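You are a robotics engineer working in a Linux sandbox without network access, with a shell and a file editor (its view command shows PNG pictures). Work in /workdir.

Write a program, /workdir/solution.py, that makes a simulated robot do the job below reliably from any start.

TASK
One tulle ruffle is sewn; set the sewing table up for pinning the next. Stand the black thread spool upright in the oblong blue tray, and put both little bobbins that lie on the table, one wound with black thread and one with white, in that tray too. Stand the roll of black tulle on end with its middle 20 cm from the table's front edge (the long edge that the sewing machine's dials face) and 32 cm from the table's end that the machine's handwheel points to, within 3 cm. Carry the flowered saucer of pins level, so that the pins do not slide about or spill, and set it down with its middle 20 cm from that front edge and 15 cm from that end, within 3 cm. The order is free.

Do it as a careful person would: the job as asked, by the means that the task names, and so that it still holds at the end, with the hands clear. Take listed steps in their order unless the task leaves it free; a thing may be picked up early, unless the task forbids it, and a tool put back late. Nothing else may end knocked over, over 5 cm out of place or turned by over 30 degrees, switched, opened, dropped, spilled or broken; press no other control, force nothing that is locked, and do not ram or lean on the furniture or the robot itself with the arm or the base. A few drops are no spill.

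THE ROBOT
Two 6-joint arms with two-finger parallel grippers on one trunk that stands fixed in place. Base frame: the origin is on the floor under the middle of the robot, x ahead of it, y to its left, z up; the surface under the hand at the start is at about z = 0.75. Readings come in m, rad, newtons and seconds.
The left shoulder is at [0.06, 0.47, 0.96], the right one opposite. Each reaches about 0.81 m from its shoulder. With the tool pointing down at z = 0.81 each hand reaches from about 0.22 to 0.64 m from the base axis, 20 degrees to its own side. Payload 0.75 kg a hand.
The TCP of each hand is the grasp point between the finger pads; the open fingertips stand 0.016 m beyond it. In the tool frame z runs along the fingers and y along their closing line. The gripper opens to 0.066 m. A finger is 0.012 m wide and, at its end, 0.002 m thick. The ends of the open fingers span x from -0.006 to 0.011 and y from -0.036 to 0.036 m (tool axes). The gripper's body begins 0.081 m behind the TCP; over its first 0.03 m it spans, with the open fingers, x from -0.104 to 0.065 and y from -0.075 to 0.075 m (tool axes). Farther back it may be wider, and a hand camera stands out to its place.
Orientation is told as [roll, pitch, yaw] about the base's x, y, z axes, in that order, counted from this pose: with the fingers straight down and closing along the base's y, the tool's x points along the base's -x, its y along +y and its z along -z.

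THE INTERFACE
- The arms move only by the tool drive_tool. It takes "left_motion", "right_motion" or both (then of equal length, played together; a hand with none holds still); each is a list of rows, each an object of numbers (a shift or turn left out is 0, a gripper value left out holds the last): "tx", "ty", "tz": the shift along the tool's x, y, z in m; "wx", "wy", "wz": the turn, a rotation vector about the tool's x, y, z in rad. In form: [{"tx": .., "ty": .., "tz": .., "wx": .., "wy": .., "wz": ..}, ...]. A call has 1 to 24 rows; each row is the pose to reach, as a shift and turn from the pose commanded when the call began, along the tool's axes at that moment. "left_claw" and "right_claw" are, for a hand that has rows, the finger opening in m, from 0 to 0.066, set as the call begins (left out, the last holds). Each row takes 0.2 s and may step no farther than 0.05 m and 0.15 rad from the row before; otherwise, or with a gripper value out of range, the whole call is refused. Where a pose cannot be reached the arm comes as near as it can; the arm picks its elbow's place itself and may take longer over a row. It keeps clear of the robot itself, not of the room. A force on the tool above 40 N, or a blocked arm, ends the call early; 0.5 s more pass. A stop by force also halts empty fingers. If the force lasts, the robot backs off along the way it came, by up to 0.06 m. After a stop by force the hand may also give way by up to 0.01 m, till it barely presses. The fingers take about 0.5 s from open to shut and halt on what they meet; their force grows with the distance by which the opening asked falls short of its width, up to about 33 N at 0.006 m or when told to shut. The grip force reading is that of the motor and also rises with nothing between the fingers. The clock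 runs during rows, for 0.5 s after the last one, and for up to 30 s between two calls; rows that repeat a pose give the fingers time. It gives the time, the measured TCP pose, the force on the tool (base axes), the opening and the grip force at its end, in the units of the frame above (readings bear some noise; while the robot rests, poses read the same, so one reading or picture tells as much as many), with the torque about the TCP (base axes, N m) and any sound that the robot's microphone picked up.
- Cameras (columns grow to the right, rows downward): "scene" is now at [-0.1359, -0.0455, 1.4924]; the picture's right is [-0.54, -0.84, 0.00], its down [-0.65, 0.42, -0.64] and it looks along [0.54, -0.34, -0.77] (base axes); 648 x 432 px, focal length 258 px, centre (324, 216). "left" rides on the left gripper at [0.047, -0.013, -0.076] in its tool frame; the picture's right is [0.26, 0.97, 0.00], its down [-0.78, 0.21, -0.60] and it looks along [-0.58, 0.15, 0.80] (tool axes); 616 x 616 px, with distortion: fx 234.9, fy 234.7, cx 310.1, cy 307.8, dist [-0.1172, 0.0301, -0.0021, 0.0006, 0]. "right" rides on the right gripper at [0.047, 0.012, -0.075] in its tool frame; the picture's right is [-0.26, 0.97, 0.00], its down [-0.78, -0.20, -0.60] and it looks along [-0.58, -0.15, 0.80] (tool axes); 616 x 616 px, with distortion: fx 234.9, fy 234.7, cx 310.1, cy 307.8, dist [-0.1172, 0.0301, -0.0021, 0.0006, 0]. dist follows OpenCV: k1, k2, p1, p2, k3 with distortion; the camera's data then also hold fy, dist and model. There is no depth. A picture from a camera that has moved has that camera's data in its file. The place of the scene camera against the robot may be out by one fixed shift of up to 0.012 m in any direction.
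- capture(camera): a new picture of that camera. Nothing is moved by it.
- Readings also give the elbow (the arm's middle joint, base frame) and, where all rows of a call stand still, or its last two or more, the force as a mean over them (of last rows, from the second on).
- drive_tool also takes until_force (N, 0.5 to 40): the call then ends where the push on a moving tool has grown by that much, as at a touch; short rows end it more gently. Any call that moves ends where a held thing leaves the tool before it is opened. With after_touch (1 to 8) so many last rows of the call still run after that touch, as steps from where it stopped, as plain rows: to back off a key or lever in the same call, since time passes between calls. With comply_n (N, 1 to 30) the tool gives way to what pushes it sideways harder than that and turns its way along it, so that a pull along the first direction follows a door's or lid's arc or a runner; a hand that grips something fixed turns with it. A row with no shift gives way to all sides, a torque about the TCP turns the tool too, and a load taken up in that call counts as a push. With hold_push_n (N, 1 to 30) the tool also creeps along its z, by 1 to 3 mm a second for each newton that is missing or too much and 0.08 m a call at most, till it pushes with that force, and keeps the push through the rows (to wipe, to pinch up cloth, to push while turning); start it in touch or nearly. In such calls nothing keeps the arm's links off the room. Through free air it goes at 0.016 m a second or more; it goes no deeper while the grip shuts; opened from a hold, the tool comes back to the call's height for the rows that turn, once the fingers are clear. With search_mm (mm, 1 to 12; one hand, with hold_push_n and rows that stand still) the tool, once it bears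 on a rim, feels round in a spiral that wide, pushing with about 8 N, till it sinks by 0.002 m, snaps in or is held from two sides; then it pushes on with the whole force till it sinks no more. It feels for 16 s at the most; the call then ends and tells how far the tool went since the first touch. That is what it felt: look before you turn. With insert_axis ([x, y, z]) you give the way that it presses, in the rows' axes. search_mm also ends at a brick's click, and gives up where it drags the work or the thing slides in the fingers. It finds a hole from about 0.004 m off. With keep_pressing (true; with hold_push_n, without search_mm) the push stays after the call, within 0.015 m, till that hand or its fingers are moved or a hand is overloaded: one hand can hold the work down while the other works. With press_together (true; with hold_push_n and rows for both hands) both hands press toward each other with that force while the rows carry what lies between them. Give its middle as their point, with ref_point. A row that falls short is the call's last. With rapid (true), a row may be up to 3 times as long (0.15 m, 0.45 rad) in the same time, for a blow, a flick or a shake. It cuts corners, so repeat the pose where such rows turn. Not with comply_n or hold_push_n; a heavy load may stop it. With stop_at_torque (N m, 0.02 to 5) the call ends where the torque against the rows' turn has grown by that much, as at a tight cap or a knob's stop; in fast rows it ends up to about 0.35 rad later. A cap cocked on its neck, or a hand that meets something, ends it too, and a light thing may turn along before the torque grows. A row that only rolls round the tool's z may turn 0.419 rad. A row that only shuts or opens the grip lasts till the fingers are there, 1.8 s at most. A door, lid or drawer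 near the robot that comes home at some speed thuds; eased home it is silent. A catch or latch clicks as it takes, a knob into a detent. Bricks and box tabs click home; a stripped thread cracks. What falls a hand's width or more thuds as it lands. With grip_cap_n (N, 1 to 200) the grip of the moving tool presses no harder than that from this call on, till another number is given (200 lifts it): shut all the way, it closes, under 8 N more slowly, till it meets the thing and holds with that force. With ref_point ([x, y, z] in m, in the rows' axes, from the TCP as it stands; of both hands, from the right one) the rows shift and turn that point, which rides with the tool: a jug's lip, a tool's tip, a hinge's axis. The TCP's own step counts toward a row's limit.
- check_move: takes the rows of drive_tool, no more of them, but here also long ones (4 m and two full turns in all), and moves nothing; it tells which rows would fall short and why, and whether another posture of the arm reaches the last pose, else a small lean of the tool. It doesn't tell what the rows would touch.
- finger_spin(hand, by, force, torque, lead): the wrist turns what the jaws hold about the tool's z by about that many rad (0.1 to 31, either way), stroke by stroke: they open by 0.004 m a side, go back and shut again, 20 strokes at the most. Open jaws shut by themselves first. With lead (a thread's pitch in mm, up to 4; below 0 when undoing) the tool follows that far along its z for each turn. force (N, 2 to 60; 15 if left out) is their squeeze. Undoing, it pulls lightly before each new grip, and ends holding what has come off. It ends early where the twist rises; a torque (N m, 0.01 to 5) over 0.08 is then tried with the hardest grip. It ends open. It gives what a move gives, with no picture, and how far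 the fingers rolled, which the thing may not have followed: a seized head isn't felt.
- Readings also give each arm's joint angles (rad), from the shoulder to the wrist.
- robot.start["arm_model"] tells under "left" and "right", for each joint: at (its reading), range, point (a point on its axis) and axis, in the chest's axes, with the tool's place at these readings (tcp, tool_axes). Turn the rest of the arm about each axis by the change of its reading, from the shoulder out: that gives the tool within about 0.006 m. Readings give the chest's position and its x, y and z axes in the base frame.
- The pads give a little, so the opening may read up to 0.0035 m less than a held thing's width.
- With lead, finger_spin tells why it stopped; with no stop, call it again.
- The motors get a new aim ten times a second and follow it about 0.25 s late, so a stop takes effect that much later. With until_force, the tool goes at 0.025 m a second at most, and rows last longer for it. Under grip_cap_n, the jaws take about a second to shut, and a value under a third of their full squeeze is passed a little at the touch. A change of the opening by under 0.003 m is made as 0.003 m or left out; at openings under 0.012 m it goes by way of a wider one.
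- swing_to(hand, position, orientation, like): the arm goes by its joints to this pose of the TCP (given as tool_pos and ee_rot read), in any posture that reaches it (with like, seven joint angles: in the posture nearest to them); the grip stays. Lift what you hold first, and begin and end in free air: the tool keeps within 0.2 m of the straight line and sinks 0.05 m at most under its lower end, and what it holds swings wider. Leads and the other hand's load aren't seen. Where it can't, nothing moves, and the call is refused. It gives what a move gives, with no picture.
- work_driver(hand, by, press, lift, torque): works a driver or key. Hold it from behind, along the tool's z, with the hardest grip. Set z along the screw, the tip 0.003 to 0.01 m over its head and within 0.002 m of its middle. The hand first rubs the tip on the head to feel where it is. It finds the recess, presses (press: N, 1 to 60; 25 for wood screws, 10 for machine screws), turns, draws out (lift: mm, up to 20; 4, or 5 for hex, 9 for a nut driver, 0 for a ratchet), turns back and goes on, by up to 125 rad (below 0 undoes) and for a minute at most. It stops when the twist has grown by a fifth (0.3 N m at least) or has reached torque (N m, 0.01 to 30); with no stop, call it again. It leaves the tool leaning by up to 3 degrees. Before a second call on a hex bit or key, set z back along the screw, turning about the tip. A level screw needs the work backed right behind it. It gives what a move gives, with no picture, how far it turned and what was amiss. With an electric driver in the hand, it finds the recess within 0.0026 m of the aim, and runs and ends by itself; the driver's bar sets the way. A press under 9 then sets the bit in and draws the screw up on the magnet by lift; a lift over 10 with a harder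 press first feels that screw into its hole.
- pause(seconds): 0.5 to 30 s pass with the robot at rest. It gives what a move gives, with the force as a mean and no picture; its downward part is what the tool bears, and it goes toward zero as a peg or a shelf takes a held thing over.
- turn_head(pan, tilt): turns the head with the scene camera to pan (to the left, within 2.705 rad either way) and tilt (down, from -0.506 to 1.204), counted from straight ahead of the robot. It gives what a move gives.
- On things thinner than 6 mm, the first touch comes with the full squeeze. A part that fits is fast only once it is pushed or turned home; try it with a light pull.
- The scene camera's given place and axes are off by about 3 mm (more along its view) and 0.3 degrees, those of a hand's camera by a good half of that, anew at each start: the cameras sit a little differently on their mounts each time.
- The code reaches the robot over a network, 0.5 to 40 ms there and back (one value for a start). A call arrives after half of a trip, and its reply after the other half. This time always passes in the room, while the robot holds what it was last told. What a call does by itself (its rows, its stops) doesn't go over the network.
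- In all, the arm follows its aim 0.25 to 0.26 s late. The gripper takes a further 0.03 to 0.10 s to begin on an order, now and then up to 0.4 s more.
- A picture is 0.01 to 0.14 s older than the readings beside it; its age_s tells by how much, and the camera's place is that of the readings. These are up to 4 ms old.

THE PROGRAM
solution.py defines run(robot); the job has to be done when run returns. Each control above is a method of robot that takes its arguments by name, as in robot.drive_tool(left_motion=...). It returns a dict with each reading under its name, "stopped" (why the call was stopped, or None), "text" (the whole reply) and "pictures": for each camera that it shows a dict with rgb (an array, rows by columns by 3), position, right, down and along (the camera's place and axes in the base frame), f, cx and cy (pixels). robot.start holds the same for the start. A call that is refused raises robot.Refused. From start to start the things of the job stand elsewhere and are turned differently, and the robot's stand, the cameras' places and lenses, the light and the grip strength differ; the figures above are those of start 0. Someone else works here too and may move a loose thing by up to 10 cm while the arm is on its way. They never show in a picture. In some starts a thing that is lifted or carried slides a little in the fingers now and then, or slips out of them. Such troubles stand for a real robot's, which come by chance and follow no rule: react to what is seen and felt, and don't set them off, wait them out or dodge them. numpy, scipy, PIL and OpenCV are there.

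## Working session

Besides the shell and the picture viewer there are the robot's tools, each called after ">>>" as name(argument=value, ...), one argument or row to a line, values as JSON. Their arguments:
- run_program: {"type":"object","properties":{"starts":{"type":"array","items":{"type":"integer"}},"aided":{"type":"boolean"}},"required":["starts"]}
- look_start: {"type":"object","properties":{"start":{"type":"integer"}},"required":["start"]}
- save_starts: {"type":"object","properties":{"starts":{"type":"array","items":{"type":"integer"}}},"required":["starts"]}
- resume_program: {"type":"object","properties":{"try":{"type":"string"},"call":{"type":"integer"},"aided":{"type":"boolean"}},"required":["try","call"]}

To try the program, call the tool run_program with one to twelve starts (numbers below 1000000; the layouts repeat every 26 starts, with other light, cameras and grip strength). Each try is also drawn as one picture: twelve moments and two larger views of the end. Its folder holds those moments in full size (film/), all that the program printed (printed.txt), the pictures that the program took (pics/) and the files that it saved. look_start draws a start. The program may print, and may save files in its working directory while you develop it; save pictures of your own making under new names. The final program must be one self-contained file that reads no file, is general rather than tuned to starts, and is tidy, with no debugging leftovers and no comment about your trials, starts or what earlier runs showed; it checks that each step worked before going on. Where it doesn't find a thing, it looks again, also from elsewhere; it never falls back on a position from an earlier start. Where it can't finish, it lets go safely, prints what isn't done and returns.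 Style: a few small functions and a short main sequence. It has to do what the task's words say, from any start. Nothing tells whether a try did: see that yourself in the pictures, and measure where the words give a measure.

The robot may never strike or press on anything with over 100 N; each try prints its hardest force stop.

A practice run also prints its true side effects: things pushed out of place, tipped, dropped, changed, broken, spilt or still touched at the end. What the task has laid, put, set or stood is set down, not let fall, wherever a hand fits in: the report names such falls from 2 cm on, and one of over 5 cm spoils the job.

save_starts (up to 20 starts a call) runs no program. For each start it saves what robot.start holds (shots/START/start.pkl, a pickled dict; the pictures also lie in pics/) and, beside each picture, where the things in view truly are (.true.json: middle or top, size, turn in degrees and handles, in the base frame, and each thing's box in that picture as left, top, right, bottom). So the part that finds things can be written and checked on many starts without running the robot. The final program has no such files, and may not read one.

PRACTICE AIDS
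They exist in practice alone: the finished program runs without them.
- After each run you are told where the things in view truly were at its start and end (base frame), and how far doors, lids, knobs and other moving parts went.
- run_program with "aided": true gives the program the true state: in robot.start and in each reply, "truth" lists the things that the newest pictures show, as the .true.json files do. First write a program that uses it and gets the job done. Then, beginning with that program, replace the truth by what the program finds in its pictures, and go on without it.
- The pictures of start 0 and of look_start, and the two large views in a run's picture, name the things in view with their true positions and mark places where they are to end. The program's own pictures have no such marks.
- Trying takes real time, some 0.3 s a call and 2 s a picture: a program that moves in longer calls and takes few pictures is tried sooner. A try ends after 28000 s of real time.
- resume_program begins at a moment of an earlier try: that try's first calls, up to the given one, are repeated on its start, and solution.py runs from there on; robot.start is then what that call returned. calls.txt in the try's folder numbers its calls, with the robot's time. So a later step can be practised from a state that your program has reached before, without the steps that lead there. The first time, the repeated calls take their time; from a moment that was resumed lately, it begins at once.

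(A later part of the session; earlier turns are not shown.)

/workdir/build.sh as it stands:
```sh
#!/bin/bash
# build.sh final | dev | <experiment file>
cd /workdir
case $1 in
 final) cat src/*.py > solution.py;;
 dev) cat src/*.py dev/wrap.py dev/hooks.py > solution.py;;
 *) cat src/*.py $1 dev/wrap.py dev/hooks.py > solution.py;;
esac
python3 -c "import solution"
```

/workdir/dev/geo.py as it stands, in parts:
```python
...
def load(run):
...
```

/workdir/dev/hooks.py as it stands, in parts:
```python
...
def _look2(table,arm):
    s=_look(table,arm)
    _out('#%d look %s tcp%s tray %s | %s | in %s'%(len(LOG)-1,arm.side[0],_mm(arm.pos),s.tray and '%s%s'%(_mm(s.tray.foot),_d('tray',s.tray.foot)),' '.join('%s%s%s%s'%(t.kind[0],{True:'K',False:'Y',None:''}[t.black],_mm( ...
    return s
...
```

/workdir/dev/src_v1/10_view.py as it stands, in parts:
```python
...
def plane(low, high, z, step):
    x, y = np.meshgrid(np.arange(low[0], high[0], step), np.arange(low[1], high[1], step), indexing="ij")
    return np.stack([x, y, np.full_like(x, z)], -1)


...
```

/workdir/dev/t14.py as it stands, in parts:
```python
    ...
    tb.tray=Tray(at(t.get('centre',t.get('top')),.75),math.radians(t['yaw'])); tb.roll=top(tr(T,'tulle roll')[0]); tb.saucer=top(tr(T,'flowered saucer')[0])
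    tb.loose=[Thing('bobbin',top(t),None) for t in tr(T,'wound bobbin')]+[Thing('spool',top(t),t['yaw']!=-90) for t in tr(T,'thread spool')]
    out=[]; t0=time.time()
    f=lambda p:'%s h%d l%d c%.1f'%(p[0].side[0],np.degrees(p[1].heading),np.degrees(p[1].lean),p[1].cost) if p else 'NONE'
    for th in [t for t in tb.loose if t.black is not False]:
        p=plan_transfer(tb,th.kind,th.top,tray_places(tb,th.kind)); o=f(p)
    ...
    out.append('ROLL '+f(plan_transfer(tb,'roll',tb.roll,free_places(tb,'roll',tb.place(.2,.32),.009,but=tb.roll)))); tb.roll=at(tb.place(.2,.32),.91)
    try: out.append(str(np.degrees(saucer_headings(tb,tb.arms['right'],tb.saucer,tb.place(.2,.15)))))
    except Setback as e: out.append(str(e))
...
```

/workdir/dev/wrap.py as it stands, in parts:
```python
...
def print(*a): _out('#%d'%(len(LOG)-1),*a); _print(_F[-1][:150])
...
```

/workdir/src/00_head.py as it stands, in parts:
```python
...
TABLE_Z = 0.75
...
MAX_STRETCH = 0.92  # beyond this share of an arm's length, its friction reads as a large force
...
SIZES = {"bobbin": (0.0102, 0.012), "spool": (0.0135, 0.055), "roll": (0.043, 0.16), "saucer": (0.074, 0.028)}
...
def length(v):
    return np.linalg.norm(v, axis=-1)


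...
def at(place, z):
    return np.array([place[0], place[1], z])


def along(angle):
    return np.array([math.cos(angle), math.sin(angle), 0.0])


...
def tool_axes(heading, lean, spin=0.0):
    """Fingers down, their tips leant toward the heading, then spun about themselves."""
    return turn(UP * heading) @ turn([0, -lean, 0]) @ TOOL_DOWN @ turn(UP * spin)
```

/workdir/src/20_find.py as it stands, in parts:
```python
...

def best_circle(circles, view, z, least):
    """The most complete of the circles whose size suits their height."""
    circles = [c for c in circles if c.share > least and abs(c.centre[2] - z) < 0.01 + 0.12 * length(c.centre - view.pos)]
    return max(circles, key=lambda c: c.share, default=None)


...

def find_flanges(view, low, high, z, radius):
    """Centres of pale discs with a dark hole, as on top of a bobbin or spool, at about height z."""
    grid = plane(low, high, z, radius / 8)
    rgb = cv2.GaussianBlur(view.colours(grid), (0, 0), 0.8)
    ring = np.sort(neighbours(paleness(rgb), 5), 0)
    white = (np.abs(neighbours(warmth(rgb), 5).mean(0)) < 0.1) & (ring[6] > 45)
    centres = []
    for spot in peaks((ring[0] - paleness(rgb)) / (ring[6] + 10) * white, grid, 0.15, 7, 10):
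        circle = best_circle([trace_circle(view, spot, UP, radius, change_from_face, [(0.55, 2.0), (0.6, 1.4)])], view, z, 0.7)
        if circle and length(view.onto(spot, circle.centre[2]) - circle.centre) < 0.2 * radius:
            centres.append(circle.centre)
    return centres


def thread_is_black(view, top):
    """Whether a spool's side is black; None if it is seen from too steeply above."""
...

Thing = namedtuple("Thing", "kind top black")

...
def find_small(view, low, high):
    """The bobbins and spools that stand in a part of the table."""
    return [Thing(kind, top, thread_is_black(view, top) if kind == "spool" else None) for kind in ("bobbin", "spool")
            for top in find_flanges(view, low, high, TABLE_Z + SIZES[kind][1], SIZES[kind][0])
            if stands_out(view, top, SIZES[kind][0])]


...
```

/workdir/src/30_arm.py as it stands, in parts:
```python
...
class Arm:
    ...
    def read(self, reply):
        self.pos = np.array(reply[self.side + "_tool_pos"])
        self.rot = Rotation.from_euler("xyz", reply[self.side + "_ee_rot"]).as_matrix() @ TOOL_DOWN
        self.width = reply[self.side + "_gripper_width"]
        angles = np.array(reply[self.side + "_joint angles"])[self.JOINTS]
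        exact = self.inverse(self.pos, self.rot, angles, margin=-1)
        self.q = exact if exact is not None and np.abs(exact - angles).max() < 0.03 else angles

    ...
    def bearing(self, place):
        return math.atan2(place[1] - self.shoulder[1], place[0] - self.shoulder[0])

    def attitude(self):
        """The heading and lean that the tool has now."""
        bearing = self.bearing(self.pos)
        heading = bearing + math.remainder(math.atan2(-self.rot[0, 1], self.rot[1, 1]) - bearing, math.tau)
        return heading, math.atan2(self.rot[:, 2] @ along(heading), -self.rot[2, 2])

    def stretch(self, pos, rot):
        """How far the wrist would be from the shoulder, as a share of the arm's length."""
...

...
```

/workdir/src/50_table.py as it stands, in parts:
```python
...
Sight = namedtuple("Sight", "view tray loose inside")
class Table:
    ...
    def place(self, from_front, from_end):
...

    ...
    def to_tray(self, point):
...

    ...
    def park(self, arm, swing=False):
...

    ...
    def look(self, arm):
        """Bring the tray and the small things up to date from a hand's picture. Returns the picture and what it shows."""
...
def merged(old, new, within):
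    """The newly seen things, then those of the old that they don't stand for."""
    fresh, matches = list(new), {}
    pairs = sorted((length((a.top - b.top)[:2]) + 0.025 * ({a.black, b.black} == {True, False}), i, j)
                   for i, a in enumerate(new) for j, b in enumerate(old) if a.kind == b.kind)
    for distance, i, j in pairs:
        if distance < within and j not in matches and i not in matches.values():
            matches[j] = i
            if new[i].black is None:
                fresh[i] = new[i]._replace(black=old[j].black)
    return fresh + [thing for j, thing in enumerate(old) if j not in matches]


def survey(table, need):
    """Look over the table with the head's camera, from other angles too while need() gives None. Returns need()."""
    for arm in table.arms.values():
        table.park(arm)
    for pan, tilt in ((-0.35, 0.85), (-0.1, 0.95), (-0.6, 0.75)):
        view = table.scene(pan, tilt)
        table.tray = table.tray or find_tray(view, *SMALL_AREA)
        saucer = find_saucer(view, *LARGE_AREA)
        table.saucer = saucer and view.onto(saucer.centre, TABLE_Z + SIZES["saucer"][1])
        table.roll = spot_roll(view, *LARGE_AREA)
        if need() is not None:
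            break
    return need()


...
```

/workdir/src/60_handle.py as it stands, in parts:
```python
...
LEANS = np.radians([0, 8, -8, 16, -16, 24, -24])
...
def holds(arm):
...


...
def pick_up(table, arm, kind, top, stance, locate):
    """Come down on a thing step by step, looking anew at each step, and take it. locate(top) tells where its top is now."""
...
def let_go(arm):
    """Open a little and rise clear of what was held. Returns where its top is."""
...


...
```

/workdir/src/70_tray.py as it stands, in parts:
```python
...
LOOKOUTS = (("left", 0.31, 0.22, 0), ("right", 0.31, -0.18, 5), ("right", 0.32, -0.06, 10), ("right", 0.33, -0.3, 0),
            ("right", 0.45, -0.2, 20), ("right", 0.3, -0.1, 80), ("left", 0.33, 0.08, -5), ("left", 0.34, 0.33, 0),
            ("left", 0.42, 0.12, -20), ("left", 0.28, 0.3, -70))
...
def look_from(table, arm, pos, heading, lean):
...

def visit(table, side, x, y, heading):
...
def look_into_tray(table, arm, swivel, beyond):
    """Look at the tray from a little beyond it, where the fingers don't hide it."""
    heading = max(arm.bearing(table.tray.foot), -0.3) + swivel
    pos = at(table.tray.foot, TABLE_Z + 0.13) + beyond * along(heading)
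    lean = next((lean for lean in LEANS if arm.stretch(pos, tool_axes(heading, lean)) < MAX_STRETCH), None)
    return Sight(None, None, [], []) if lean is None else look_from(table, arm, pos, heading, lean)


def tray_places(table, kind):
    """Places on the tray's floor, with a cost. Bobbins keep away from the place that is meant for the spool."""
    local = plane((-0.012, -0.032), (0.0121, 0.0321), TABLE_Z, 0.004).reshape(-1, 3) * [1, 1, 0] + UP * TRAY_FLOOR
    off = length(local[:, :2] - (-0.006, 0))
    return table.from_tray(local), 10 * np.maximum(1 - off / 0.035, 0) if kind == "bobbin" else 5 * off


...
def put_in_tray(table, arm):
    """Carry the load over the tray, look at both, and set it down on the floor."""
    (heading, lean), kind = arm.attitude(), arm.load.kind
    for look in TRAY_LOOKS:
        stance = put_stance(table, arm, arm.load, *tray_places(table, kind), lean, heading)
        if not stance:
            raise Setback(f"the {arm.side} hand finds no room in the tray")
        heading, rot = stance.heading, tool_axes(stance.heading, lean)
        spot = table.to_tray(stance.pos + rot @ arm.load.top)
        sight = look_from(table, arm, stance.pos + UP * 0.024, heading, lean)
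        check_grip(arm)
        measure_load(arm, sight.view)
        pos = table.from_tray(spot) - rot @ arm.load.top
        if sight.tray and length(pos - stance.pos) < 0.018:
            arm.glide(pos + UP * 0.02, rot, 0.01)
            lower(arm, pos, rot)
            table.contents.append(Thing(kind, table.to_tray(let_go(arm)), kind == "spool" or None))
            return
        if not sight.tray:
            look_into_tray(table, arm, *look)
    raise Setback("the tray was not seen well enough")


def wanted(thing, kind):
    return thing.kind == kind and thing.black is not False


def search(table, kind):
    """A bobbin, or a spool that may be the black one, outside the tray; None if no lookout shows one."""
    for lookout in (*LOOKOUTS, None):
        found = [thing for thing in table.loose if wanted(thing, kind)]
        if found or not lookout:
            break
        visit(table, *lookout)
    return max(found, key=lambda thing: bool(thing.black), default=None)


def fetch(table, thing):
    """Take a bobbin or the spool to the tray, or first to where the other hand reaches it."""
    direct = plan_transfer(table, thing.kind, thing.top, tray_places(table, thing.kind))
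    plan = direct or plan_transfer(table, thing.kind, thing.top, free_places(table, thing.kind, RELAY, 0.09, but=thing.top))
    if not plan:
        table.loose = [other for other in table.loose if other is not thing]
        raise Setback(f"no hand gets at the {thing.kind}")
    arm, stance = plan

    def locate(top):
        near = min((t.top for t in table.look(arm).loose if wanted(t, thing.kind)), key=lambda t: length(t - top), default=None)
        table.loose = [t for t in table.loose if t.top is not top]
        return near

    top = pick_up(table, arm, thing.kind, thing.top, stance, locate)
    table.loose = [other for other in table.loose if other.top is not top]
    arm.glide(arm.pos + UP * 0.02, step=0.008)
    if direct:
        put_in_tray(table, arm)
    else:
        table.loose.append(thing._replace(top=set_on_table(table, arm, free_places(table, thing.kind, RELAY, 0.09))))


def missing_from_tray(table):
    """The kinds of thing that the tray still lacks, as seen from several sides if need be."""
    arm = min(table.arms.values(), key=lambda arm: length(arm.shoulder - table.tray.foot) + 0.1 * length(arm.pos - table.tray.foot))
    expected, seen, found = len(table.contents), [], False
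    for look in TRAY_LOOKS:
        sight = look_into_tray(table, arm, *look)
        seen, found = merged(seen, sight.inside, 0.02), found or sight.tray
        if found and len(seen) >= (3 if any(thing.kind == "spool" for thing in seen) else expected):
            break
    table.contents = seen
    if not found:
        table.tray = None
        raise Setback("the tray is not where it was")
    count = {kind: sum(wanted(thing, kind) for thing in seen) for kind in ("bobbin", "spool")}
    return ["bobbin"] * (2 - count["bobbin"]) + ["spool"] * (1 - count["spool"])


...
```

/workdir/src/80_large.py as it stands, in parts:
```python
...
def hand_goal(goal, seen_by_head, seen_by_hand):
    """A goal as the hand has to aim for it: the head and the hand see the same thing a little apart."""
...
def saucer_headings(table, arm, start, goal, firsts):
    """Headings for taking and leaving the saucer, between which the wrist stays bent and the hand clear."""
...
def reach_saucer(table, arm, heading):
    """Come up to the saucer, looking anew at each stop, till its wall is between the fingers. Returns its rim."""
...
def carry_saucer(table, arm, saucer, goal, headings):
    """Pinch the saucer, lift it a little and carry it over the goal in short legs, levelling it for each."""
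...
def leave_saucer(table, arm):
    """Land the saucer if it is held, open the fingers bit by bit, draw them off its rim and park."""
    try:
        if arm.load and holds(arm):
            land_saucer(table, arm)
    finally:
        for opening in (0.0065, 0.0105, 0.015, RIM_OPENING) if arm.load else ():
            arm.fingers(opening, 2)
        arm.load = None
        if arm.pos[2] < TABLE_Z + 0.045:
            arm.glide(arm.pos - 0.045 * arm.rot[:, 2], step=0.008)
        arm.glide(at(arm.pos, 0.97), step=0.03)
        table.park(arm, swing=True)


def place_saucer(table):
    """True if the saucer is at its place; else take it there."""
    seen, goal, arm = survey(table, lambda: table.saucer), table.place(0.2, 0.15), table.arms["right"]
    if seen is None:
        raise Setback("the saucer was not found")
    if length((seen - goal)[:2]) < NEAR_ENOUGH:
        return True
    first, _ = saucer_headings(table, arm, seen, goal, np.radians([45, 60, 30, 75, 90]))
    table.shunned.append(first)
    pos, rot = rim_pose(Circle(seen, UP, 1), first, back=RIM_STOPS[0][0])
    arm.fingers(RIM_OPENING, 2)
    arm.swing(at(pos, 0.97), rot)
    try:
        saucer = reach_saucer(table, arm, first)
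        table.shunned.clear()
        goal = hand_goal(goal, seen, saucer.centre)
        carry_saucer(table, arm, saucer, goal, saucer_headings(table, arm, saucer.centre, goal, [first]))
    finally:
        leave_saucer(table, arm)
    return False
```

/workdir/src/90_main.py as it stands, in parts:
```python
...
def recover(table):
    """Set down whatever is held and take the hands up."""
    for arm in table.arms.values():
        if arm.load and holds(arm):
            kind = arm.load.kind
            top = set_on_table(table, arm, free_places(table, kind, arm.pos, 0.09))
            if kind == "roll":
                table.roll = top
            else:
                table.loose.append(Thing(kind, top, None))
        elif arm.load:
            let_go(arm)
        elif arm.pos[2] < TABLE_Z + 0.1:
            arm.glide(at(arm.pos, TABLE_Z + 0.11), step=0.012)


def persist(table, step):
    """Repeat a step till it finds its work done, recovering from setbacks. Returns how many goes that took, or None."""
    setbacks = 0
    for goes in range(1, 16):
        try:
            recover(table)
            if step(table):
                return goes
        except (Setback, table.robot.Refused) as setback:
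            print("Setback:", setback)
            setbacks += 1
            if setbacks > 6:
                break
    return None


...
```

```bash
cd /workdir && cp -r src dev/src_v2 && python3 - <<'E'
import re
def sub(f,a,b,n=1):
    s=open(f).read(); assert s.count(a)>=1,(f,a); 
    if n==1: assert s.count(a)==1,(f,a,s.count(a))
    open(f,'w').write(s.replace(a,b))
f='src/20_find.py'
sub(f,'def find_flanges(view, low, high, z, radius):','def find_flanges(view, low, high, z, radius, least=0.7):')
sub(f,'view, z, 0.7)\n        if circle and','view, z, least)\n        if circle and')
sub(f,'Thing = namedtuple("Thing", "kind top black")','Thing = namedtuple("Thing", "kind top wanted")  # wanted is None for a spool whose thread has not been seen')
sub(f,'Thing(kind, top, thread_is_black(view, top) if kind == "spool" else None)','Thing(kind, top, kind == "bobbin" or thread_is_black(view, top))')
f='src/50_table.py'
sub(f,'{a.black, b.black}','{a.wanted, b.wanted}')
sub(f,'''if new[i].black is None:
                fresh[i] = new[i]._replace(black=old[j].black)''','''if new[i].wanted is None:
                fresh[i] = new[i]._replace(wanted=old[j].wanted)''')
sub(f,'''def survey(table, need):
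    """Look over the table with the head's camera, from other angles too while need() gives None. Returns need()."""
    for arm in table.arms.values():
        table.park(arm)
''','''def park_arms(table, swing=False):
    for arm in table.arms.values():
        table.park(arm, swing)
    return True


def survey(table, need):
    """Look over the table with the head's camera, from other angles too while need() gives None. Returns need()."""
    park_arms(table)
''')
f='src/70_tray.py'
sub(f,'''    """Look at the tray from a little beyond it, where the fingers don't hide it."""
    heading = max(arm.bearing(table.tray.foot), -0.3) + swivel
    pos = at(table.tray.foot, TABLE_Z + 0.13) + beyond * along(heading)
    lean = next((lean for lean in LEANS if arm.stretch(pos, tool_axes(heading, lean)) < MAX_STRETCH), None)
    return Sight(None, None, [], []) if lean is None else look_from(table, arm, pos, heading, lean)
''','''    """Look at the tray from a little beyond it, where the fingers don't hide it; at a far one, with the hand leant."""
    heading = max(arm.bearing(table.tray.foot), -0.3) + swivel
    for lean in np.radians([0, 8, 16, 24, 32]):
        pos = at(table.tray.foot, TABLE_Z + 0.13) + (beyond - 0.12 * lean) * along(heading)
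        if arm.stretch(pos, tool_axes(heading, lean)) < MAX_STRETCH:
            return look_from(table, arm, pos, heading, lean)
    return Sight(None, None, [], [])
''')
sub(f,'plane((-0.012, -0.032), (0.0121, 0.0321), TABLE_Z, 0.004)','plane((-0.012, -0.03), (0.0121, 0.0301), TABLE_Z, 0.003)')
sub(f,'''    (heading, lean), kind = arm.attitude(), arm.load.kind
''','''    (heading, lean), kind, seen_from_above = arm.attitude(), arm.load.kind, None
''')
sub(f,'if sight.tray and length(pos - stance.pos) < 0.018:','if (sight.tray or seen_from_above) and length(pos - stance.pos) < 0.018:')
sub(f,'table.to_tray(let_go(arm)), kind == "spool" or None))','table.to_tray(let_go(arm)), True))')
sub(f,'''        if not sight.tray:
            look_into_tray(table, arm, *look)
''','''        seen_from_above = not sight.tray and look_into_tray(table, arm, *look).tray
''')
sub(f,'''def wanted(thing, kind):
    return thing.kind == kind and thing.black is not False


def search(table, kind):
    """A bobbin, or a spool that may be the black one, outside the tray; None if no lookout shows one."""
    for lookout in (*LOOKOUTS, None):
        found = [thing for thing in table.loose if wanted(thing, kind)]
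        if found or not lookout:
            break
        visit(table, *lookout)
    return max(found, key=lambda thing: bool(thing.black), default=None)
''','''def search(table, kind):
    """A bobbin or the black spool outside the tray; None if no lookout shows one."""
    for lookout in (*LOOKOUTS, None):
        found = next((thing for thing in table.loose if thing.kind == kind and thing.wanted), None)
        if found or not lookout:
            return found
        visit(table, *lookout)


def find_again(table, arm, kind, top):
    """Where the top of a bobbin or of the black spool is now, near where it was; None if it isn't seen there."""
    sight = table.look(arm)
    table.loose = [thing for thing in table.loose if thing.top is not top]
    near = [thing for thing in sight.loose if thing.kind == kind and length(thing.top - top) < 0.04]
    if near:
        return min((thing.top for thing in near if thing.wanted), key=lambda other: length(other - top), default=None)
    return next(iter(find_flanges(sight.view, top - 0.02, top + 0.02, top[2], SIZES[kind][0], 0.45)), None)
''')
sub(f,'''    arm, stance = plan

    def locate(top):
        near = min((t.top for t in table.look(arm).loose if wanted(t, thing.kind)), key=lambda t: length(t - top), default=None)
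        table.loose = [t for t in table.loose if t.top is not top]
        return near

    top = pick_up(table, arm, thing.kind, thing.top, stance, locate)
''','''    arm, stance = plan
    top = pick_up(table, arm, thing.kind, thing.top, stance, lambda top: find_again(table, arm, thing.kind, top))
''')
sub(f,'sum(wanted(thing, kind) for thing in seen)','sum(thing.kind == kind and thing.wanted is not False for thing in seen)')
f='src/80_large.py'
sub(f,'''    try:
        saucer = reach_saucer(table, arm, first)
        table.shunned.clear()
        goal = hand_goal(goal, seen, saucer.centre)
        carry_saucer(table, arm, saucer, goal, saucer_headings(table, arm, saucer.centre, goal, [first]))
    finally:
        leave_saucer(table, arm)
    return False
''','''    saucer = reach_saucer(table, arm, first)
    table.shunned.clear()
    goal = hand_goal(goal, seen, saucer.centre)
    carry_saucer(table, arm, saucer, goal, saucer_headings(table, arm, saucer.centre, goal, [first]))
    leave_saucer(table, arm)
    return False
''')
f='src/90_main.py'
sub(f,'''        if arm.load and holds(arm):
            kind''','''        if arm.rot[2, 2] > -0.7:  # a hand is turned this far up only at the saucer
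            leave_saucer(table, arm)
        elif arm.load and holds(arm):
            kind''')
sub(f,'Thing(kind, top, None)','Thing(kind, top, True)')
sub(f,'except (Setback, table.robot.Refused) as setback:','except (Setback, table.robot.Refused, ValueError, cv2.error) as setback:')
sub(f,'''    for arm in table.arms.values():
        table.park(arm, swing=True)
    steps''','''    persist(table, lambda table: park_arms(table, swing=True))
    steps''')
sub(f,'''    for arm in table.arms.values():
        table.park(arm)
    for name''','''    if not persist(table, park_arms):
        print("Not done: taking the hands clear")
    for name''')
f='dev/hooks.py'
sub(f,"{True:'K',False:'Y',None:''}[t.black]","{True:'K',False:'Y',None:''}[t.wanted] if t.kind=='spool' else ''")
f='dev/t14.py'
sub(f,"Thing('bobbin',top(t),None)","Thing('bobbin',top(t),True)")
sub(f,"t.black is not False","t.wanted")
sub(f,"tb.place(.2,.15))))","tb.place(.2,.15),np.radians([45, 60, 30, 75, 90]))))")
E
./build.sh dev && time python3 dev/t14.py
```

```text
0 r h31 l16 c0.9 [ 12 -21] c5.7 | l h-105 l16 c2.4 [ 0 30] c4.8 | l h-14 l24 c2.0 [-9  0] c7.3 | ROLL r h-16 l16 c2.1 | [45. 75.] 3s
1 l h-21 l0 c0.0 [ 0 30] c2.0 | l h-37 l8 c1.8 [  0 -30] c2.3 | l h-12 l0 c0.0 [-9  0] c2.3 | ROLL r h-17 l8 c2.2 | [45. 75.] 5s
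2 r h7 l-8 c0.3 [ 0 30] c4.0 | r h53 l8 c0.2 [  0 -30] c4.2 | l h-21 l8 c0.3 [9 0] c2.9 | ROLL r h-18 l8 c1.0 | [45. 75.] 6s
3 l h-17 l0 c0.1 [  0 -30] c2.1 | l h-46 l16 c2.9 [ 0 30] c3.3 | l h-12 l0 c0.0 [-9  0] c2.3 | ROLL r h-18 l8 c1.7 | [60. 75.] 5s
4 r h36 l8 c0.2 [  0 -30] c2.4 | l h-42 l8 c0.5 [ 0 30] c2.5 | l h-12 l0 c0.0 [-9  0] c2.4 | ROLL r h-6 l16 c2.8 | [45. 75.] 5s
5 l h-16 l0 c0.1 [  0 -30] c2.2 | l h-16 l0 c0.1 [ 0 30] c2.2 | l h-9 l0 c0.0 [-9  0] c2.4 | ROLL r h-22 l8 c1.3 | [45. 75.] 5s
6 r h35 l8 c0.2 [  0 -30] c4.3 | r h111 l24 c2.2 [ 3 30] c6.6 | l h-10 l16 c0.9 [-9  0] c4.8 | ROLL r h-27 l8 c0.6 | [45. 75.] 4s
7 l h-80 l0 c0.8 [  0 -30] c2.4 | l h-11 l0 c2.4 [ 0 30] c3.0 | l h-10 l0 c0.0 [-9  0] c2.4 | ROLL r h6 l8 c0.2 | [45. 75.] 6s
8 r h45 l16 c0.9 [  0 -30] c3.8 | l h-25 l0 c0.1 [ 0 30] c2.6 | l h-14 l8 c0.3 [-9  0] c2.7 | ROLL r h-4 l8 c0.2 | [45. 75.] 4s
9 l h-36 l8 c0.6 [  0 -30] c2.7 | l h-133 l16 c6.2 [ 0 30] c3.5 | l h-20 l0 c0.0 [-9  0] c2.3 | ROLL r h24 l0 c0.0 | [45. 75.] 7s
10 r h99 l8 c0.3 [ 0 30] c4.8 | r h47 l24 c1.9 [  3 -27] c7.3 | l h-21 l0 c0.0 [-9  0] c3.6 | ROLL r h-25 l8 c0.9 | [45. 75.] 5s
11 l h-50 l16 c2.9 [  0 -30] c3.4 | l h-2 l0 c0.2 [ 0 30] c1.9 | l h-13 l0 c0.0 [-9  0] c2.3 | ROLL r h-20 l8 c1.0 | [45. 75.] 4s
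12 r h48 l16 c1.0 [  3 -30] c4.0 | l h-32 l8 c1.6 [ 0 30] c2.7 | l h-17 l0 c0.0 [-9  0] c2.2 | ROLL r h-23 l8 c0.6 | [45. 75.] 6s
13 r h49 l16 c0.9 [  0 -30] c7.2 | l h-18 l-8 c0.3 [ 0 30] c2.4 | l h-18 l0 c0.0 [-9  0] c2.3 | ROLL r h-19 l8 c1.5 | [45. 75.] 5s
14 r h51 l8 c0.2 [  0 -30] c3.2 | r h50 l24 c2.3 [ 3 30] c4.9 | l h-21 l0 c0.0 [-9  0] c2.2 | ROLL r h-22 l8 c0.9 | [45. 75.] 4s
15 r h46 l8 c0.2 [ 12 -21] c5.3 | r h52 l8 c0.2 [12 21] c5.4 | l h-15 l0 c0.0 [-9  0] c3.4 | ROLL r h-13 l8 c0.3 | [45. 75.] 3s
16 l h-18 l-8 c0.3 [  0 -30] c2.4 | l h-38 l8 c0.5 [ 0 30] c2.5 | l h-21 l0 c0.0 [-9  0] c2.3 | ROLL r h8 l8 c0.2 | [60. 75.] 5s
17 l h-39 l8 c1.3 [  0 -30] c2.3 | l h-48 l24 c4.1 [ 9 21] c6.5 | l h-18 l0 c0.0 [-12   0] c4.0 | ROLL r h-22 l8 c0.7 | [60. 75.] 5s
18 l h-40 l-8 c0.4 [  0 -30] c2.5 | l h25 l-8 c0.8 [ 0 30] c3.3 | l h-24 l0 c0.1 [-9  0] c2.3 | ROLL r h26 l0 c0.0 | [45. 75.] 6s
19 r h50 l8 c0.2 [ 12 -21] c4.2 | r h103 l8 c0.3 [12 21] c4.7 | l h-24 l8 c0.3 [-9  0] c3.8 | ROLL r h-17 l8 c1.5 | [45. 75.] 5s
20 l h-37 l8 c1.6 [  0 -30] c2.3 | l h-45 l16 c1.9 [ 9 21] c5.1 | l h-7 l0 c0.0 [-12   0] c4.0 | ROLL r h-20 l8 c1.6 | [45. 75.] 5s
21 l h-64 l8 c0.8 [ 0 30] c2.7 | r h37 l8 c0.2 [ 12 -21] c4.6 | l h-19 l0 c0.0 [-9  0] c3.4 | ROLL r h-16 l8 c1.2 | [60. 75.] 5s
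22 l h-53 l24 c4.2 [ 12 -21] c5.1 | l h-2 l0 c0.1 [ 0 30] c2.1 | l h-16 l0 c0.0 [-9  0] c3.5 | ROLL r h-23 l8 c2.1 | [60. 75.] 4s
23 r h43 l16 c0.9 [ 0 30] c5.3 | l h-58 l16 c2.8 [  0 -30] c3.8 | l h-12 l8 c0.2 [9 0] c2.6 | ROLL r h-10 l0 c0.0 | [45. 75.] 4s
24 r h47 l0 c0.0 [ 0 30] c2.5 | r h93 l16 c0.9 [  0 -30] c4.0 | l h-21 l0 c0.0 [9 0] c2.4 | ROLL r h-17 l8 c0.7 | [45. 75.] 5s
25 r h25 l-8 c0.3 [  6 -21] c7.7 | l h-6 l0 c0.1 [-3 15] c0.1 | ROLL r h18 l0 c0.0 | [45. 75.] 3s
real	2m6.866s
user	2m3.416s
sys	0m3.322s
```

>>> run_program(
  starts=[53,58,60,61,62,63],
  aided=true,
)

```text
start 53: the program ran to its end; ended at 305 s after 185 calls; force stops 0; side effects: none; picture: runs/018_start53/film.png
truly, at the start (base frame, m): thread spool middle [0.461, 0.172, 0.777], turned -129.0 degrees; bobbin tray top [0.286, 0.046, 0.752], turned 16.0 degrees; wound bobbin middle [0.406, 0.116, 0.756], turned 42.0 degrees; wound bobbin middle [0.425, 0.04, 0.756], turned -63.0 degrees; tulle roll middle [0.585, -0.299, 0.83], turned -173.0 degrees; sewing table front strip top [0.36, 0.348, 0.75], turned -90.0 degrees; flowered saucer middle [0.75, -0.312, 0.764], turned -27.0 degrees; bobbin tray middle [0.286, 0.046, 0.758], turned 16.0 degrees; thread spool middle [0.41, 0.298, 0.777], turned -90.0 degrees
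truly, at the end (base frame, m): thread spool middle [0.284, 0.037, 0.781], turned -104.0 degrees; bobbin tray top [0.287, 0.045, 0.752], turned 16.0 degrees; wound bobbin middle [0.296, 0.012, 0.76], turned -8.0 degrees; wound bobbin middle [0.278, 0.07, 0.76], turned -99.0 degrees; tulle roll middle [0.419, -0.153, 0.83], turned -150.0 degrees; sewing table front strip top [0.36, 0.348, 0.75], turned -90.0 degrees; flowered saucer middle [0.423, -0.318, 0.764], turned 1.0 degrees; thread spool middle [0.41, 0.298, 0.777], turned -90.0 degrees
truly, parts that move: accessory drawer slides from 0 (shut) to 48 (open) mm: 0 at the start, 0 to 0 on the way, 0 at the end; reverse lever slides from 0 (shut) to 12 (open) mm: -0 at the start, -0 to -0 on the way, -0 at the end; start stop button slides from 0 (shut) to 2 (open) mm: -0 at the start, -0 to -0 on the way, -0 at the end; speed slider slides from 22 (shut) to 44 (open) mm: 22 at the start, 22 to 22 on the way, 22 at the end; starch spray trigger turns from 0 (shut) to 22 (open) degrees: -0 at the start, -0 to -0 on the way, -0 at the end; stitch length dial turns from 0 (shut) to 180 (open) degrees: 60 at the start, 60 to 60 on the way, 60 at the end; power switch turns from -14 (shut) to 14 (open) degrees: 14 at the start, 14 to 14 on the way, 14 at the end; stitch pattern dial turns from 0 (shut) to 180 (open) degrees: 0 at the start, 0 to 0 on the way, 0 at the end

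start 58: the program ran to its end; ended at 464 s after 251 calls; force stops 0; side effects: none; picture: runs/018_start58/film.png
truly, at the start (base frame, m): thread spool middle [0.478, 0.181, 0.777], turned -2.0 degrees; bobbin tray top [0.432, -0.001, 0.752], turned -21.0 degrees; wound bobbin middle [0.414, -0.216, 0.756], turned -104.0 degrees; wound bobbin middle [0.247, -0.093, 0.756], turned -46.0 degrees; tulle roll middle [0.571, -0.396, 0.83], turned -102.0 degrees; sewing table front strip top [0.36, 0.248, 0.75], turned -90.0 degrees; flowered saucer middle [0.748, -0.348, 0.764], turned -104.0 degrees; bobbin tray middle [0.432, -0.001, 0.758], turned -21.0 degrees; thread spool middle [0.41, 0.198, 0.777], turned -90.0 degrees; gathered tulle ruffle middle [0.643, -0.079, 0.78], its own corners [[0.597, -0.167, 0.751], [0.604, 0.008, 0.786], [0.604, 0.018, 0.812], [0.596, -0.14, 0.816]], 44% lying open
truly, at the end (base frame, m): thread spool middle [0.43, -0.003, 0.781], turned -42.0 degrees; bobbin tray top [0.436, -0.003, 0.752], turned -21.0 degrees; wound bobbin middle [0.448, 0.022, 0.76], turned -88.0 degrees; wound bobbin middle [0.425, -0.03, 0.76], turned -93.0 degrees; tulle roll middle [0.42, -0.251, 0.83], turned -86.0 degrees; sewing table front strip top [0.36, 0.248, 0.75], turned -90.0 degrees; flowered saucer middle [0.42, -0.421, 0.764], turned -74.0 degrees
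truly, parts that move: accessory drawer slides from 0 (shut) to 48 (open) mm: 0 at the start, 0 to 0 on the way, 0 at the end; bobbin cover slides from 0 (shut) to 34 (open) mm: 0 at the start, 0 to 0 on the way, 0 at the end; reverse lever slides from 0 (shut) to 12 (open) mm: -0 at the start, -0 to -0 on the way, -0 at the end; start stop button slides from 0 (shut) to 2 (open) mm: -0 at the start, -0 to -0 on the way, -0 at the end; starch spray trigger turns from 0 (shut) to 22 (open) degrees: -0 at the start, -0 to -0 on the way, -0 at the end; stitch length dial turns from 0 (shut) to 180 (open) degrees: 60 at the start, 60 to 60 on the way, 60 at the end; stitch pattern dial turns from 0 (shut) to 180 (open) degrees: 0 at the start, 0 to 0 on the way, 0 at the end; bobbin winder slides from 0 (shut) to 8 (open) mm: 0 at the start, 0 to 0 on the way, 0 at the end
#202 Setback: the bobbin is not where it was
#243 Setback: the bobbin is not where it was

start 60: the program ran to its end; ended at 334 s after 189 calls; force stops 0; side effects: none; picture: runs/018_start60/film.png
truly, at the start (base frame, m): thread spool middle [0.325, 0.146, 0.777], turned -12.0 degrees; bobbin tray top [0.371, 0.033, 0.752], turned -4.0 degrees; wound bobbin middle [0.444, -0.085, 0.756], turned -156.0 degrees; wound bobbin middle [0.262, 0.094, 0.756], turned -177.0 degrees; tulle roll middle [0.535, -0.3, 0.83], turned 132.0 degrees; sewing table front strip top [0.31, 0.348, 0.75], turned -90.0 degrees; flowered saucer middle [0.716, -0.271, 0.764], turned -67.0 degrees; bobbin tray middle [0.371, 0.033, 0.758], turned -4.0 degrees; gathered tulle ruffle middle [0.593, 0.021, 0.78], its own corners [[0.547, -0.067, 0.751], [0.554, 0.108, 0.786], [0.554, 0.118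, 0.812], [0.546, -0.04, 0.816]], 44% lying open; thread spool middle [0.36, 0.298, 0.777], turned -90.0 degrees
truly, at the end (base frame, m): thread spool middle [0.387, 0.036, 0.781], turned -44.0 degrees; bobbin tray top [0.373, 0.031, 0.752], turned -4.0 degrees; wound bobbin middle [0.372, 0.004, 0.76], turned -120.0 degrees; wound bobbin middle [0.373, 0.065, 0.76], turned 72.0 degrees; tulle roll middle [0.374, -0.149, 0.83], turned 143.0 degrees; sewing table front strip top [0.31, 0.348, 0.75], turned -90.0 degrees; flowered saucer middle [0.378, -0.318, 0.764], turned -43.0 degrees; thread spool middle [0.36, 0.298, 0.777], turned -90.0 degrees; sewing pin middle [0.376, -0.294, 0.757], turned -178.0 degrees; sewing machine plug middle [0.5, -0.465, 0.668], turned 0.0 degrees
truly, parts that move: accessory drawer slides from 0 (shut) to 48 (open) mm: 0 at the start, 0 to 0 on the way, 0 at the end; reverse lever slides from 0 (shut) to 12 (open) mm: -0 at the start, -0 to -0 on the way, -0 at the end; speed slider slides from 22 (shut) to 44 (open) mm: 22 at the start, 22 to 22 on the way, 22 at the end; start stop button slides from 0 (shut) to 2 (open) mm: -0 at the start, -0 to -0 on the way, -0 at the end; bobbin cover slides from 0 (shut) to 34 (open) mm: 0 at the start, 0 to 0 on the way, 0 at the end; stitch pattern dial turns from 0 (shut) to 180 (open) degrees: 0 at the start, 0 to 0 on the way, 0 at the end; stitch length dial turns from 0 (shut) to 180 (open) degrees: 60 at the start, 60 to 60 on the way, 60 at the end; starch spray trigger turns from 0 (shut) to 22 (open) degrees: -0 at the start, -0 to -0 on the way, -0 at the end
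#21 Setback: the bobbin is not where it was

start 61: the program ran to its end; ended at 523 s after 269 calls; force stops 0; side effects: none; picture: runs/018_start61/film.png
truly, at the start (base frame, m): thread spool middle [0.352, 0.184, 0.777], turned -130.0 degrees; bobbin tray top [0.256, 0.07, 0.752], turned -5.0 degrees; wound bobbin middle [0.326, 0.001, 0.756], turned 84.0 degrees; wound bobbin middle [0.226, -0.08, 0.756], turned -151.0 degrees; tulle roll middle [0.482, -0.276, 0.83], turned -134.0 degrees; sewing table front strip top [0.26, 0.348, 0.75], turned -90.0 degrees; flowered saucer middle [0.664, -0.264, 0.764], turned -85.0 degrees; bobbin tray middle [0.256, 0.07, 0.758], turned -5.0 degrees; thread spool middle [0.31, 0.298, 0.777], turned -90.0 degrees; gathered tulle ruffle middle [0.543, 0.021, 0.78], its own corners [[0.497, -0.067, 0.751], [0.504, 0.108, 0.786], [0.504, 0.118, 0.812], [0.496, -0.04, 0.816]], 44% lying open; stitch length dial middle [0.773, -0.081, 0.971], turned to 60.0 degrees (shut 0.0, open 180.0); stitch pattern dial middle [0.772, -0.084, 0.873], turned to 0.0 degrees (shut 0.0, open 180.0)
truly, at the end (base frame, m): thread spool middle [0.265, 0.087, 0.781], turned -155.0 degrees; bobbin tray top [0.258, 0.07, 0.752], turned -5.0 degrees; wound bobbin middle [0.256, 0.036, 0.76], turned 29.0 degrees; wound bobbin middle [0.244, 0.058, 0.76], turned 143.0 degrees; tulle roll middle [0.329, -0.151, 0.83], turned -128.0 degrees; sewing table front strip top [0.26, 0.348, 0.75], turned -90.0 degrees; flowered saucer middle [0.327, -0.328, 0.764], turned -54.0 degrees; sewing pin middle [0.311, -0.324, 0.757], turned -127.0 degrees; sewing pin middle [0.318, -0.323, 0.757], turned 48.0 degrees; thread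 spool middle [0.31, 0.298, 0.777], turned -90.0 degrees; sewing pin middle [0.32, -0.307, 0.757], turned -1.0 degrees; sewing pin middle [0.33, -0.303, 0.757], turned 171.0 degrees; sewing machine plug middle [0.45, -0.465, 0.668], turned 0.0 degrees
truly, parts that move: stitch length dial turns from 0 (shut) to 180 (open) degrees: 60 at the start, 60 to 60 on the way, 60 at the end; stitch pattern dial turns from 0 (shut) to 180 (open) degrees: 0 at the start, 0 to 0 on the way, 0 at the end; accessory drawer slides from 0 (shut) to 48 (open) mm: 0 at the start, 0 to 0 on the way, 0 at the end; reverse lever slides from 0 (shut) to 12 (open) mm: -0 at the start, -0 to -0 on the way, -0 at the end; start stop button slides from 0 (shut) to 2 (open) mm: -0 at the start, -0 to -0 on the way, -0 at the end; starch spray trigger turns from 0 (shut) to 22 (open) degrees: -0 at the start, -0 to -0 on the way, -0 at the end; handwheel turns from 0 (shut) to 360 (open) degrees: -0 at the start, -0 to -0 on the way, -0 at the end; power switch turns from -14 (shut) to 14 (open) degrees: 14 at the start, 14 to 14 on the way, 14 at the end
#27 Setback: the right arm did not get there (it fell short)
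#72 Setback: the left arm did not get there (it fell short)
#87 Setback: the right arm did not get there (it fell short)
#101 Setback: the left arm did not get there (it fell short)
#116 Setback: the right arm did not get there (it fell short)
#130 Setback: the left arm did not get there (it fell short)

start 62: the program ran to its end; ended at 582 s after 321 calls; force stops 0; side effects: none; picture: runs/018_start62/film.png
truly, at the start (base frame, m): thread spool middle [0.345, 0.177, 0.777], turned 57.0 degrees; bobbin tray top [0.254, 0.097, 0.752], turned 155.0 degrees; wound bobbin middle [0.259, -0.069, 0.756], turned -140.0 degrees; wound bobbin middle [0.385, -0.115, 0.756], turned -100.0 degrees; tulle roll middle [0.544, -0.27, 0.83], turned -107.0 degrees; sewing table front strip top [0.31, 0.348, 0.75], turned -90.0 degrees; flowered saucer middle [0.713, -0.314, 0.764], turned 43.0 degrees; bobbin tray middle [0.254, 0.097, 0.758], turned 155.0 degrees; thread spool middle [0.36, 0.298, 0.777], turned -90.0 degrees; gathered tulle ruffle middle [0.593, 0.02, 0.78], its own corners [[0.547, -0.068, 0.751], [0.554, 0.108, 0.786], [0.554, 0.118, 0.812], [0.546, -0.04, 0.816]], 44% lying open
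truly, at the end (base frame, m): thread spool middle [0.25, 0.096, 0.781], turned 28.0 degrees; bobbin tray top [0.263, 0.092, 0.752], turned 156.0 degrees; wound bobbin middle [0.265, 0.066, 0.76], turned -157.0 degrees; wound bobbin middle [0.271, 0.114, 0.76], turned -64.0 degrees; tulle roll middle [0.373, -0.144, 0.83], turned -77.0 degrees; sewing table front strip top [0.31, 0.348, 0.75], turned -90.0 degrees; flowered saucer middle [0.369, -0.323, 0.764], turned 69.0 degrees; thread spool middle [0.36, 0.298, 0.777], turned -90.0 degrees; sewing pin middle [0.365, -0.301, 0.757], turned -165.0 degrees; sewing machine plug middle [0.5, -0.465, 0.668], turned 0.0 degrees
truly, parts that move: stitch pattern dial turns from 0 (shut) to 180 (open) degrees: 0 at the start, 0 to 0 on the way, 0 at the end; stitch length dial turns from 0 (shut) to 180 (open) degrees: 60 at the start, 60 to 60 on the way, 60 at the end; starch spray trigger turns from 0 (shut) to 22 (open) degrees: -0 at the start, -0 to -0 on the way, -0 at the end; handwheel turns from 0 (shut) to 360 (open) degrees: -0 at the start, -0 to -0 on the way, -0 at the end; starch spray trigger turns from 0 (shut) to 22 (open) degrees: -0 at the start, -0 to -0 on the way, -0 at the end; starch spray trigger turns from 0 (shut) to 22 (open) degrees: -0 at the start, -0 to -0 on the way, -0 at the end; power switch turns from -14 (shut) to 14 (open) degrees: 14 at the start, 14 to 14 on the way, 14 at the end
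#28 Setback: the right hand finds no room in the tray
#54 Setback: the right hand finds no room in the tray
#170 Setback: something is under the roll
#175 Setback: something is under the roll
#180 Setback: something is under the roll
#185 Setback: something is under the roll
#190 Setback: something is under the roll
#195 Setback: something is under the roll
#200 Setback: something is under the roll
#205 Setback: something is under the roll
#210 Setback: something is under the roll
#215 Setback: something is under the roll
#220 Setback: something is under the roll
#225 Setback: something is under the roll
#230 Setback: something is under the roll
#235 Setback: something is under the roll
#240 Setback: something is under the roll

start 63: the program ran to its end; ended at 313 s after 177 calls; force stops 0; side effects: none; picture: runs/018_start63/film.png
truly, at the start (base frame, m): thread spool middle [0.299, 0.188, 0.777], turned -94.0 degrees; bobbin tray top [0.384, 0.165, 0.752], turned -95.0 degrees; wound bobbin middle [0.337, -0.061, 0.756], turned 90.0 degrees; wound bobbin middle [0.252, 0.099, 0.756], turned -132.0 degrees; tulle roll middle [0.526, -0.225, 0.83], turned 91.0 degrees; sewing table front strip top [0.31, 0.398, 0.75], turned -90.0 degrees; flowered saucer middle [0.714, -0.304, 0.764], turned 67.0 degrees; bobbin tray middle [0.384, 0.165, 0.758], turned -95.0 degrees; thread spool middle [0.36, 0.348, 0.777], turned -90.0 degrees; gathered tulle ruffle middle [0.593, 0.07, 0.78], its own corners [[0.547, -0.018, 0.751], [0.554, 0.158, 0.786], [0.554, 0.168, 0.812], [0.546, 0.01, 0.816]], 44% lying open
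truly, at the end (base frame, m): thread spool middle [0.383, 0.169, 0.781], turned -86.0 degrees; bobbin tray top [0.383, 0.16, 0.752], turned -95.0 degrees; wound bobbin middle [0.415, 0.156, 0.76], turned 112.0 degrees; wound bobbin middle [0.356, 0.162, 0.76], turned -121.0 degrees; tulle roll middle [0.374, -0.1, 0.83], turned 115.0 degrees; sewing table front strip top [0.31, 0.398, 0.75], turned -90.0 degrees; flowered saucer middle [0.37, -0.274, 0.764], turned 95.0 degrees; thread spool middle [0.36, 0.348, 0.777], turned -90.0 degrees; sewing pin middle [0.356, -0.294, 0.757], turned -42.0 degrees; sewing pin middle [0.366, -0.296, 0.757], turned 148.0 degrees; sewing pin middle [0.377, -0.286, 0.757], turned -163.0 degrees; sewing pin middle [0.382, -0.287, 0.757], turned 22.0 degrees; sewing pin middle [0.37, -0.276, 0.757], turned -129.0 degrees; sewing pin middle [0.381, -0.28, 0.757], turned 14.0 degrees; sewing pin middle [0.36, -0.265, 0.757], turned -132.0 degrees
truly, parts that move: accessory drawer slides from 0 (shut) to 48 (open) mm: 0 at the start, 0 to 0 on the way, 0 at the end; reverse lever slides from 0 (shut) to 12 (open) mm: -0 at the start, -0 to -0 on the way, -0 at the end; speed slider slides from 22 (shut) to 44 (open) mm: 22 at the start, 22 to 22 on the way, 22 at the end; start stop button slides from 0 (shut) to 2 (open) mm: -0 at the start, -0 to -0 on the way, -0 at the end; bobbin cover slides from 0 (shut) to 34 (open) mm: 0 at the start, 0 to 0 on the way, 0 at the end; stitch pattern dial turns from 0 (shut) to 180 (open) degrees: 0 at the start, 0 to 0 on the way, 0 at the end; stitch length dial turns from 0 (shut) to 180 (open) degrees: 60 at the start, 60 to 60 on the way, 60 at the end; power switch turns from -14 (shut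) to 14 (open) degrees: 14 at the start, 14 to 14 on the way, 14 at the end
```

```bash
cd /workdir; cut -c1-230 runs/018_start61/trace.txt | head -70
```

```text
#3-4 survey roll [ 490 -284  910]e[ 8 -8  0] saucer [ 677 -271  778]e[13 -7  0] tray [264  70 750]
#3-8 find_corner [ 136 -482  750] 0.0 e[ 16 -12   0]
#10 look l tcp[311 220 950] tray None | b[339  -6 770]e[13 -7  8] sY[310 289 808]e[ 0 -9  4] sK[355 179 812]e[ 3 -5  8] | in 
#13 look r tcp[ 309 -183  950] tray None | b[321  -4 762]e[-5 -5  0] | in 
#17 look l tcp[281  64 880] tray [258  63 750]e[ 2 -7  0] | b[235 -85 767]e[ 9 -5  5] b[328   0 772]e[ 2 -1 10] | in 
#18-17 plan_transfer bobbin right h102 l8 c1.8
#24 look r tcp[237 -82 835] tray [249  62 750]e[-7 -8  0] | b[227 -81 759]e[ 1 -1 -3] | in 
#26 look r tcp[225 -77 791] tray [249  59 750]e[ -7 -11   0] | b[225 -80 758]e[-1  0 -4] | in 
#27 Setback: the right arm did not get there (it fell short)
#34 look l tcp[268  53 879] tray [258  64 750]e[ 2 -6  0] | b[329  -1 769]e[ 3 -2  7] b[235 -85 768]e[ 9 -5  6] | in 
#35-34 plan_transfer bobbin left h-36 l8 c0.8
#38 look l tcp[333  -3 834] tray [253  60 750]e[ -3 -10   0] | b[326  -5 766]e[ 0 -6  4] b[231 -90 765]e[  5 -10   3] | in 
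#40 look l tcp[328  -8 796] tray [252  62 750]e[-4 -8  0] | b[324  -5 765]e[-2 -6  3] | in 
#42 look l tcp[326  -7 775] tray None | b[324  -5 764]e[-2 -6  2] | in 
#35-43 pick_up w0.0193 top[4 0 8] tcp[326  -7 773]
#45-44 put_stance h-89 c2.5 pos[251  29 774]
#48 look l tcp[250  29 800] tray None |  | in 
#49-48 measure_load w0.0193 top[5 0 8] e[-2 -4  2]T1
#51 look l tcp[270  55 879] tray [258  64 750]e[ 2 -6  0] | b[235 -84 768]e[ 9 -4  6] sK[342 177 811]e[-10  -7   7] | in 
#52-51 put_stance h-88 c2.2 pos[257  30 774]
#54 look l tcp[257  30 798] tray [252  64 750]e[-4 -6  0] |  | in 
#55-54 measure_load w0.0193 top[4 0 8] e[-2 -4  2]T2
#56-59 lower off[ 1 -2  1]
#65 look l tcp[271  57 882] tray [258  64 750]e[ 2 -6  0] | b[235 -85 768]e[ 9 -5  6] | in b[  0 -34  20]
#66-65 plan_transfer bobbin left h-121 l16 c4.7
#69 look l tcp[232 -86 834] tray None | b[226 -84 765]e[ 0 -4  3] | in 
#71 look l tcp[226 -87 797] tray None | b[225 -84 764]e[-1 -4  2] | in 
#72 Setback: the left arm did not get there (it fell short)
#77 look l tcp[275  58 881] tray [258  63 750]e[ 2 -7  0] | b[235 -87 765]e[ 9 -7  3] | in b[  0 -33  20]
#78-77 plan_transfer bobbin right h113 l16 c4.5
#84 look r tcp[236 -84 836] tray None | b[226 -82 759]e[ 0 -2 -3] | in 
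#86 look r tcp[226 -79 791] tray [249  64 750]e[-7 -6  0] | b[225 -81 758]e[-1 -1 -4] | in 
#87 Setback: the right arm did not get there (it fell short)
#94 look l tcp[270  58 880] tray [258  64 750]e[ 2 -6  0] | b[234 -85 766]e[ 8 -5  4] | in b[  0 -34  20]
#95-94 plan_transfer bobbin left h-121 l16 c6.7
#98 look l tcp[233 -87 834] tray None | b[226 -85 765]e[ 0 -5  3] | in 
#100 look l tcp[225 -88 799] tray None | b[225 -84 765]e[-1 -4  3] | in 
#101 Setback: the left arm did not get there (it fell short)
#106 look l tcp[277  59 880] tray [258  63 750]e[ 2 -7  0] | b[235 -86 766]e[ 9 -6  4] | in b[  1 -33  18]
#107-106 plan_transfer bobbin right h113 l16 c6.4
#113 look r tcp[234 -84 836] tray None | b[226 -81 759]e[ 0 -1 -3] | in 
#115 look r tcp[226 -79 790] tray [249  64 750]e[-7 -6  0] | b[225 -81 758]e[-1 -1 -4] | in 
#116 Setback: the right arm did not get there (it fell short)
#123 look l tcp[266  56 881] tray [258  63 750]e[ 2 -7  0] | b[235 -87 765]e[ 9 -7  3] | in b[  0 -33  20]
#124-123 plan_transfer bobbin left h-121 l16 c8.8
#127 look l tcp[232 -89 836] tray None | b[226 -84 765]e[ 0 -4  3] | in 
#129 look l tcp[226 -87 798] tray None | b[224 -84 764]e[-2 -4  2] | in 
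#130 Setback: the left arm did not get there (it fell short)
#135 look l tcp[278  57 882] tray [258  63 750]e[ 2 -7  0] | b[235 -87 765]e[ 9 -7  3] | in b[  1 -34  19]
#136-135 plan_transfer bobbin right h29 l-8 c0.3
#141 look r tcp[241 -84 835] tray None | b[227 -80 761]e[ 1  0 -1] | in 
#143 look r tcp[232 -78 788] tray None | b[227 -80 758]e[ 1  0 -4] | in 
#145 look r tcp[232 -76 765] tray None | b[226 -80 757]e[ 0  0 -5] | in 
#136-146 pick_up w0.0200 top[8 0 9] tcp[233 -73 765]
#148-147 put_stance h-38 c13.7 pos[253  46 774]
#152 look r tcp[252  46 797] tray [256  68 750]e[ 0 -2  0] |  | in 
#153-152 measure_load w0.0200 top[6 0 9] e[ 1  0 -6]T2
#154-160 lower off[ 0  3 -7]
#168 look l tcp[273  61 881] tray [259  64 750]e[ 1 -6  0] |  | in b[-12 -13  18] b[  1 -34  19]
#169-168 plan_transfer spool left h-22 l0 c0.0
#171 look l tcp[346 175 876] tray None | sK[352 181 808]e[ 0 -3  3] sY[306 291 806]e[-4 -7  1] | in 
#173 look l tcp[358 177 838] tray None | sK[352 181 807]e[ 0 -3  2] | in 
#175 look l tcp[357 179 792] tray None | sK[350 181 806]e[-2 -3  1] | in 
#169-176 pick_up w0.0253 top[  6   0 -15] tcp[356 180 790]
#178-177 put_stance h-40 c0.2 pos[267  81 794]
#181 look l tcp[266  80 818] tray [258  65 750]e[ 0 -5  0] |  | in b[-12 -13  17]
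#182-181 measure_load w0.0244 top[7 0 0] e[-3 -3  0]T3
#183-187 lower off[ 1 -2  1]
#192 look l tcp[275  59 882] tray [259  64 750]e[ 1 -6  0] |  | in b[  1 -34  20] b[-12 -13  19] s[ 5 17 61]
#193-196 survey roll [ 490 -282  910]e[ 8 -6  0] saucer [ 677 -271  778]e[13 -7  0] tray [259  64 750]
```

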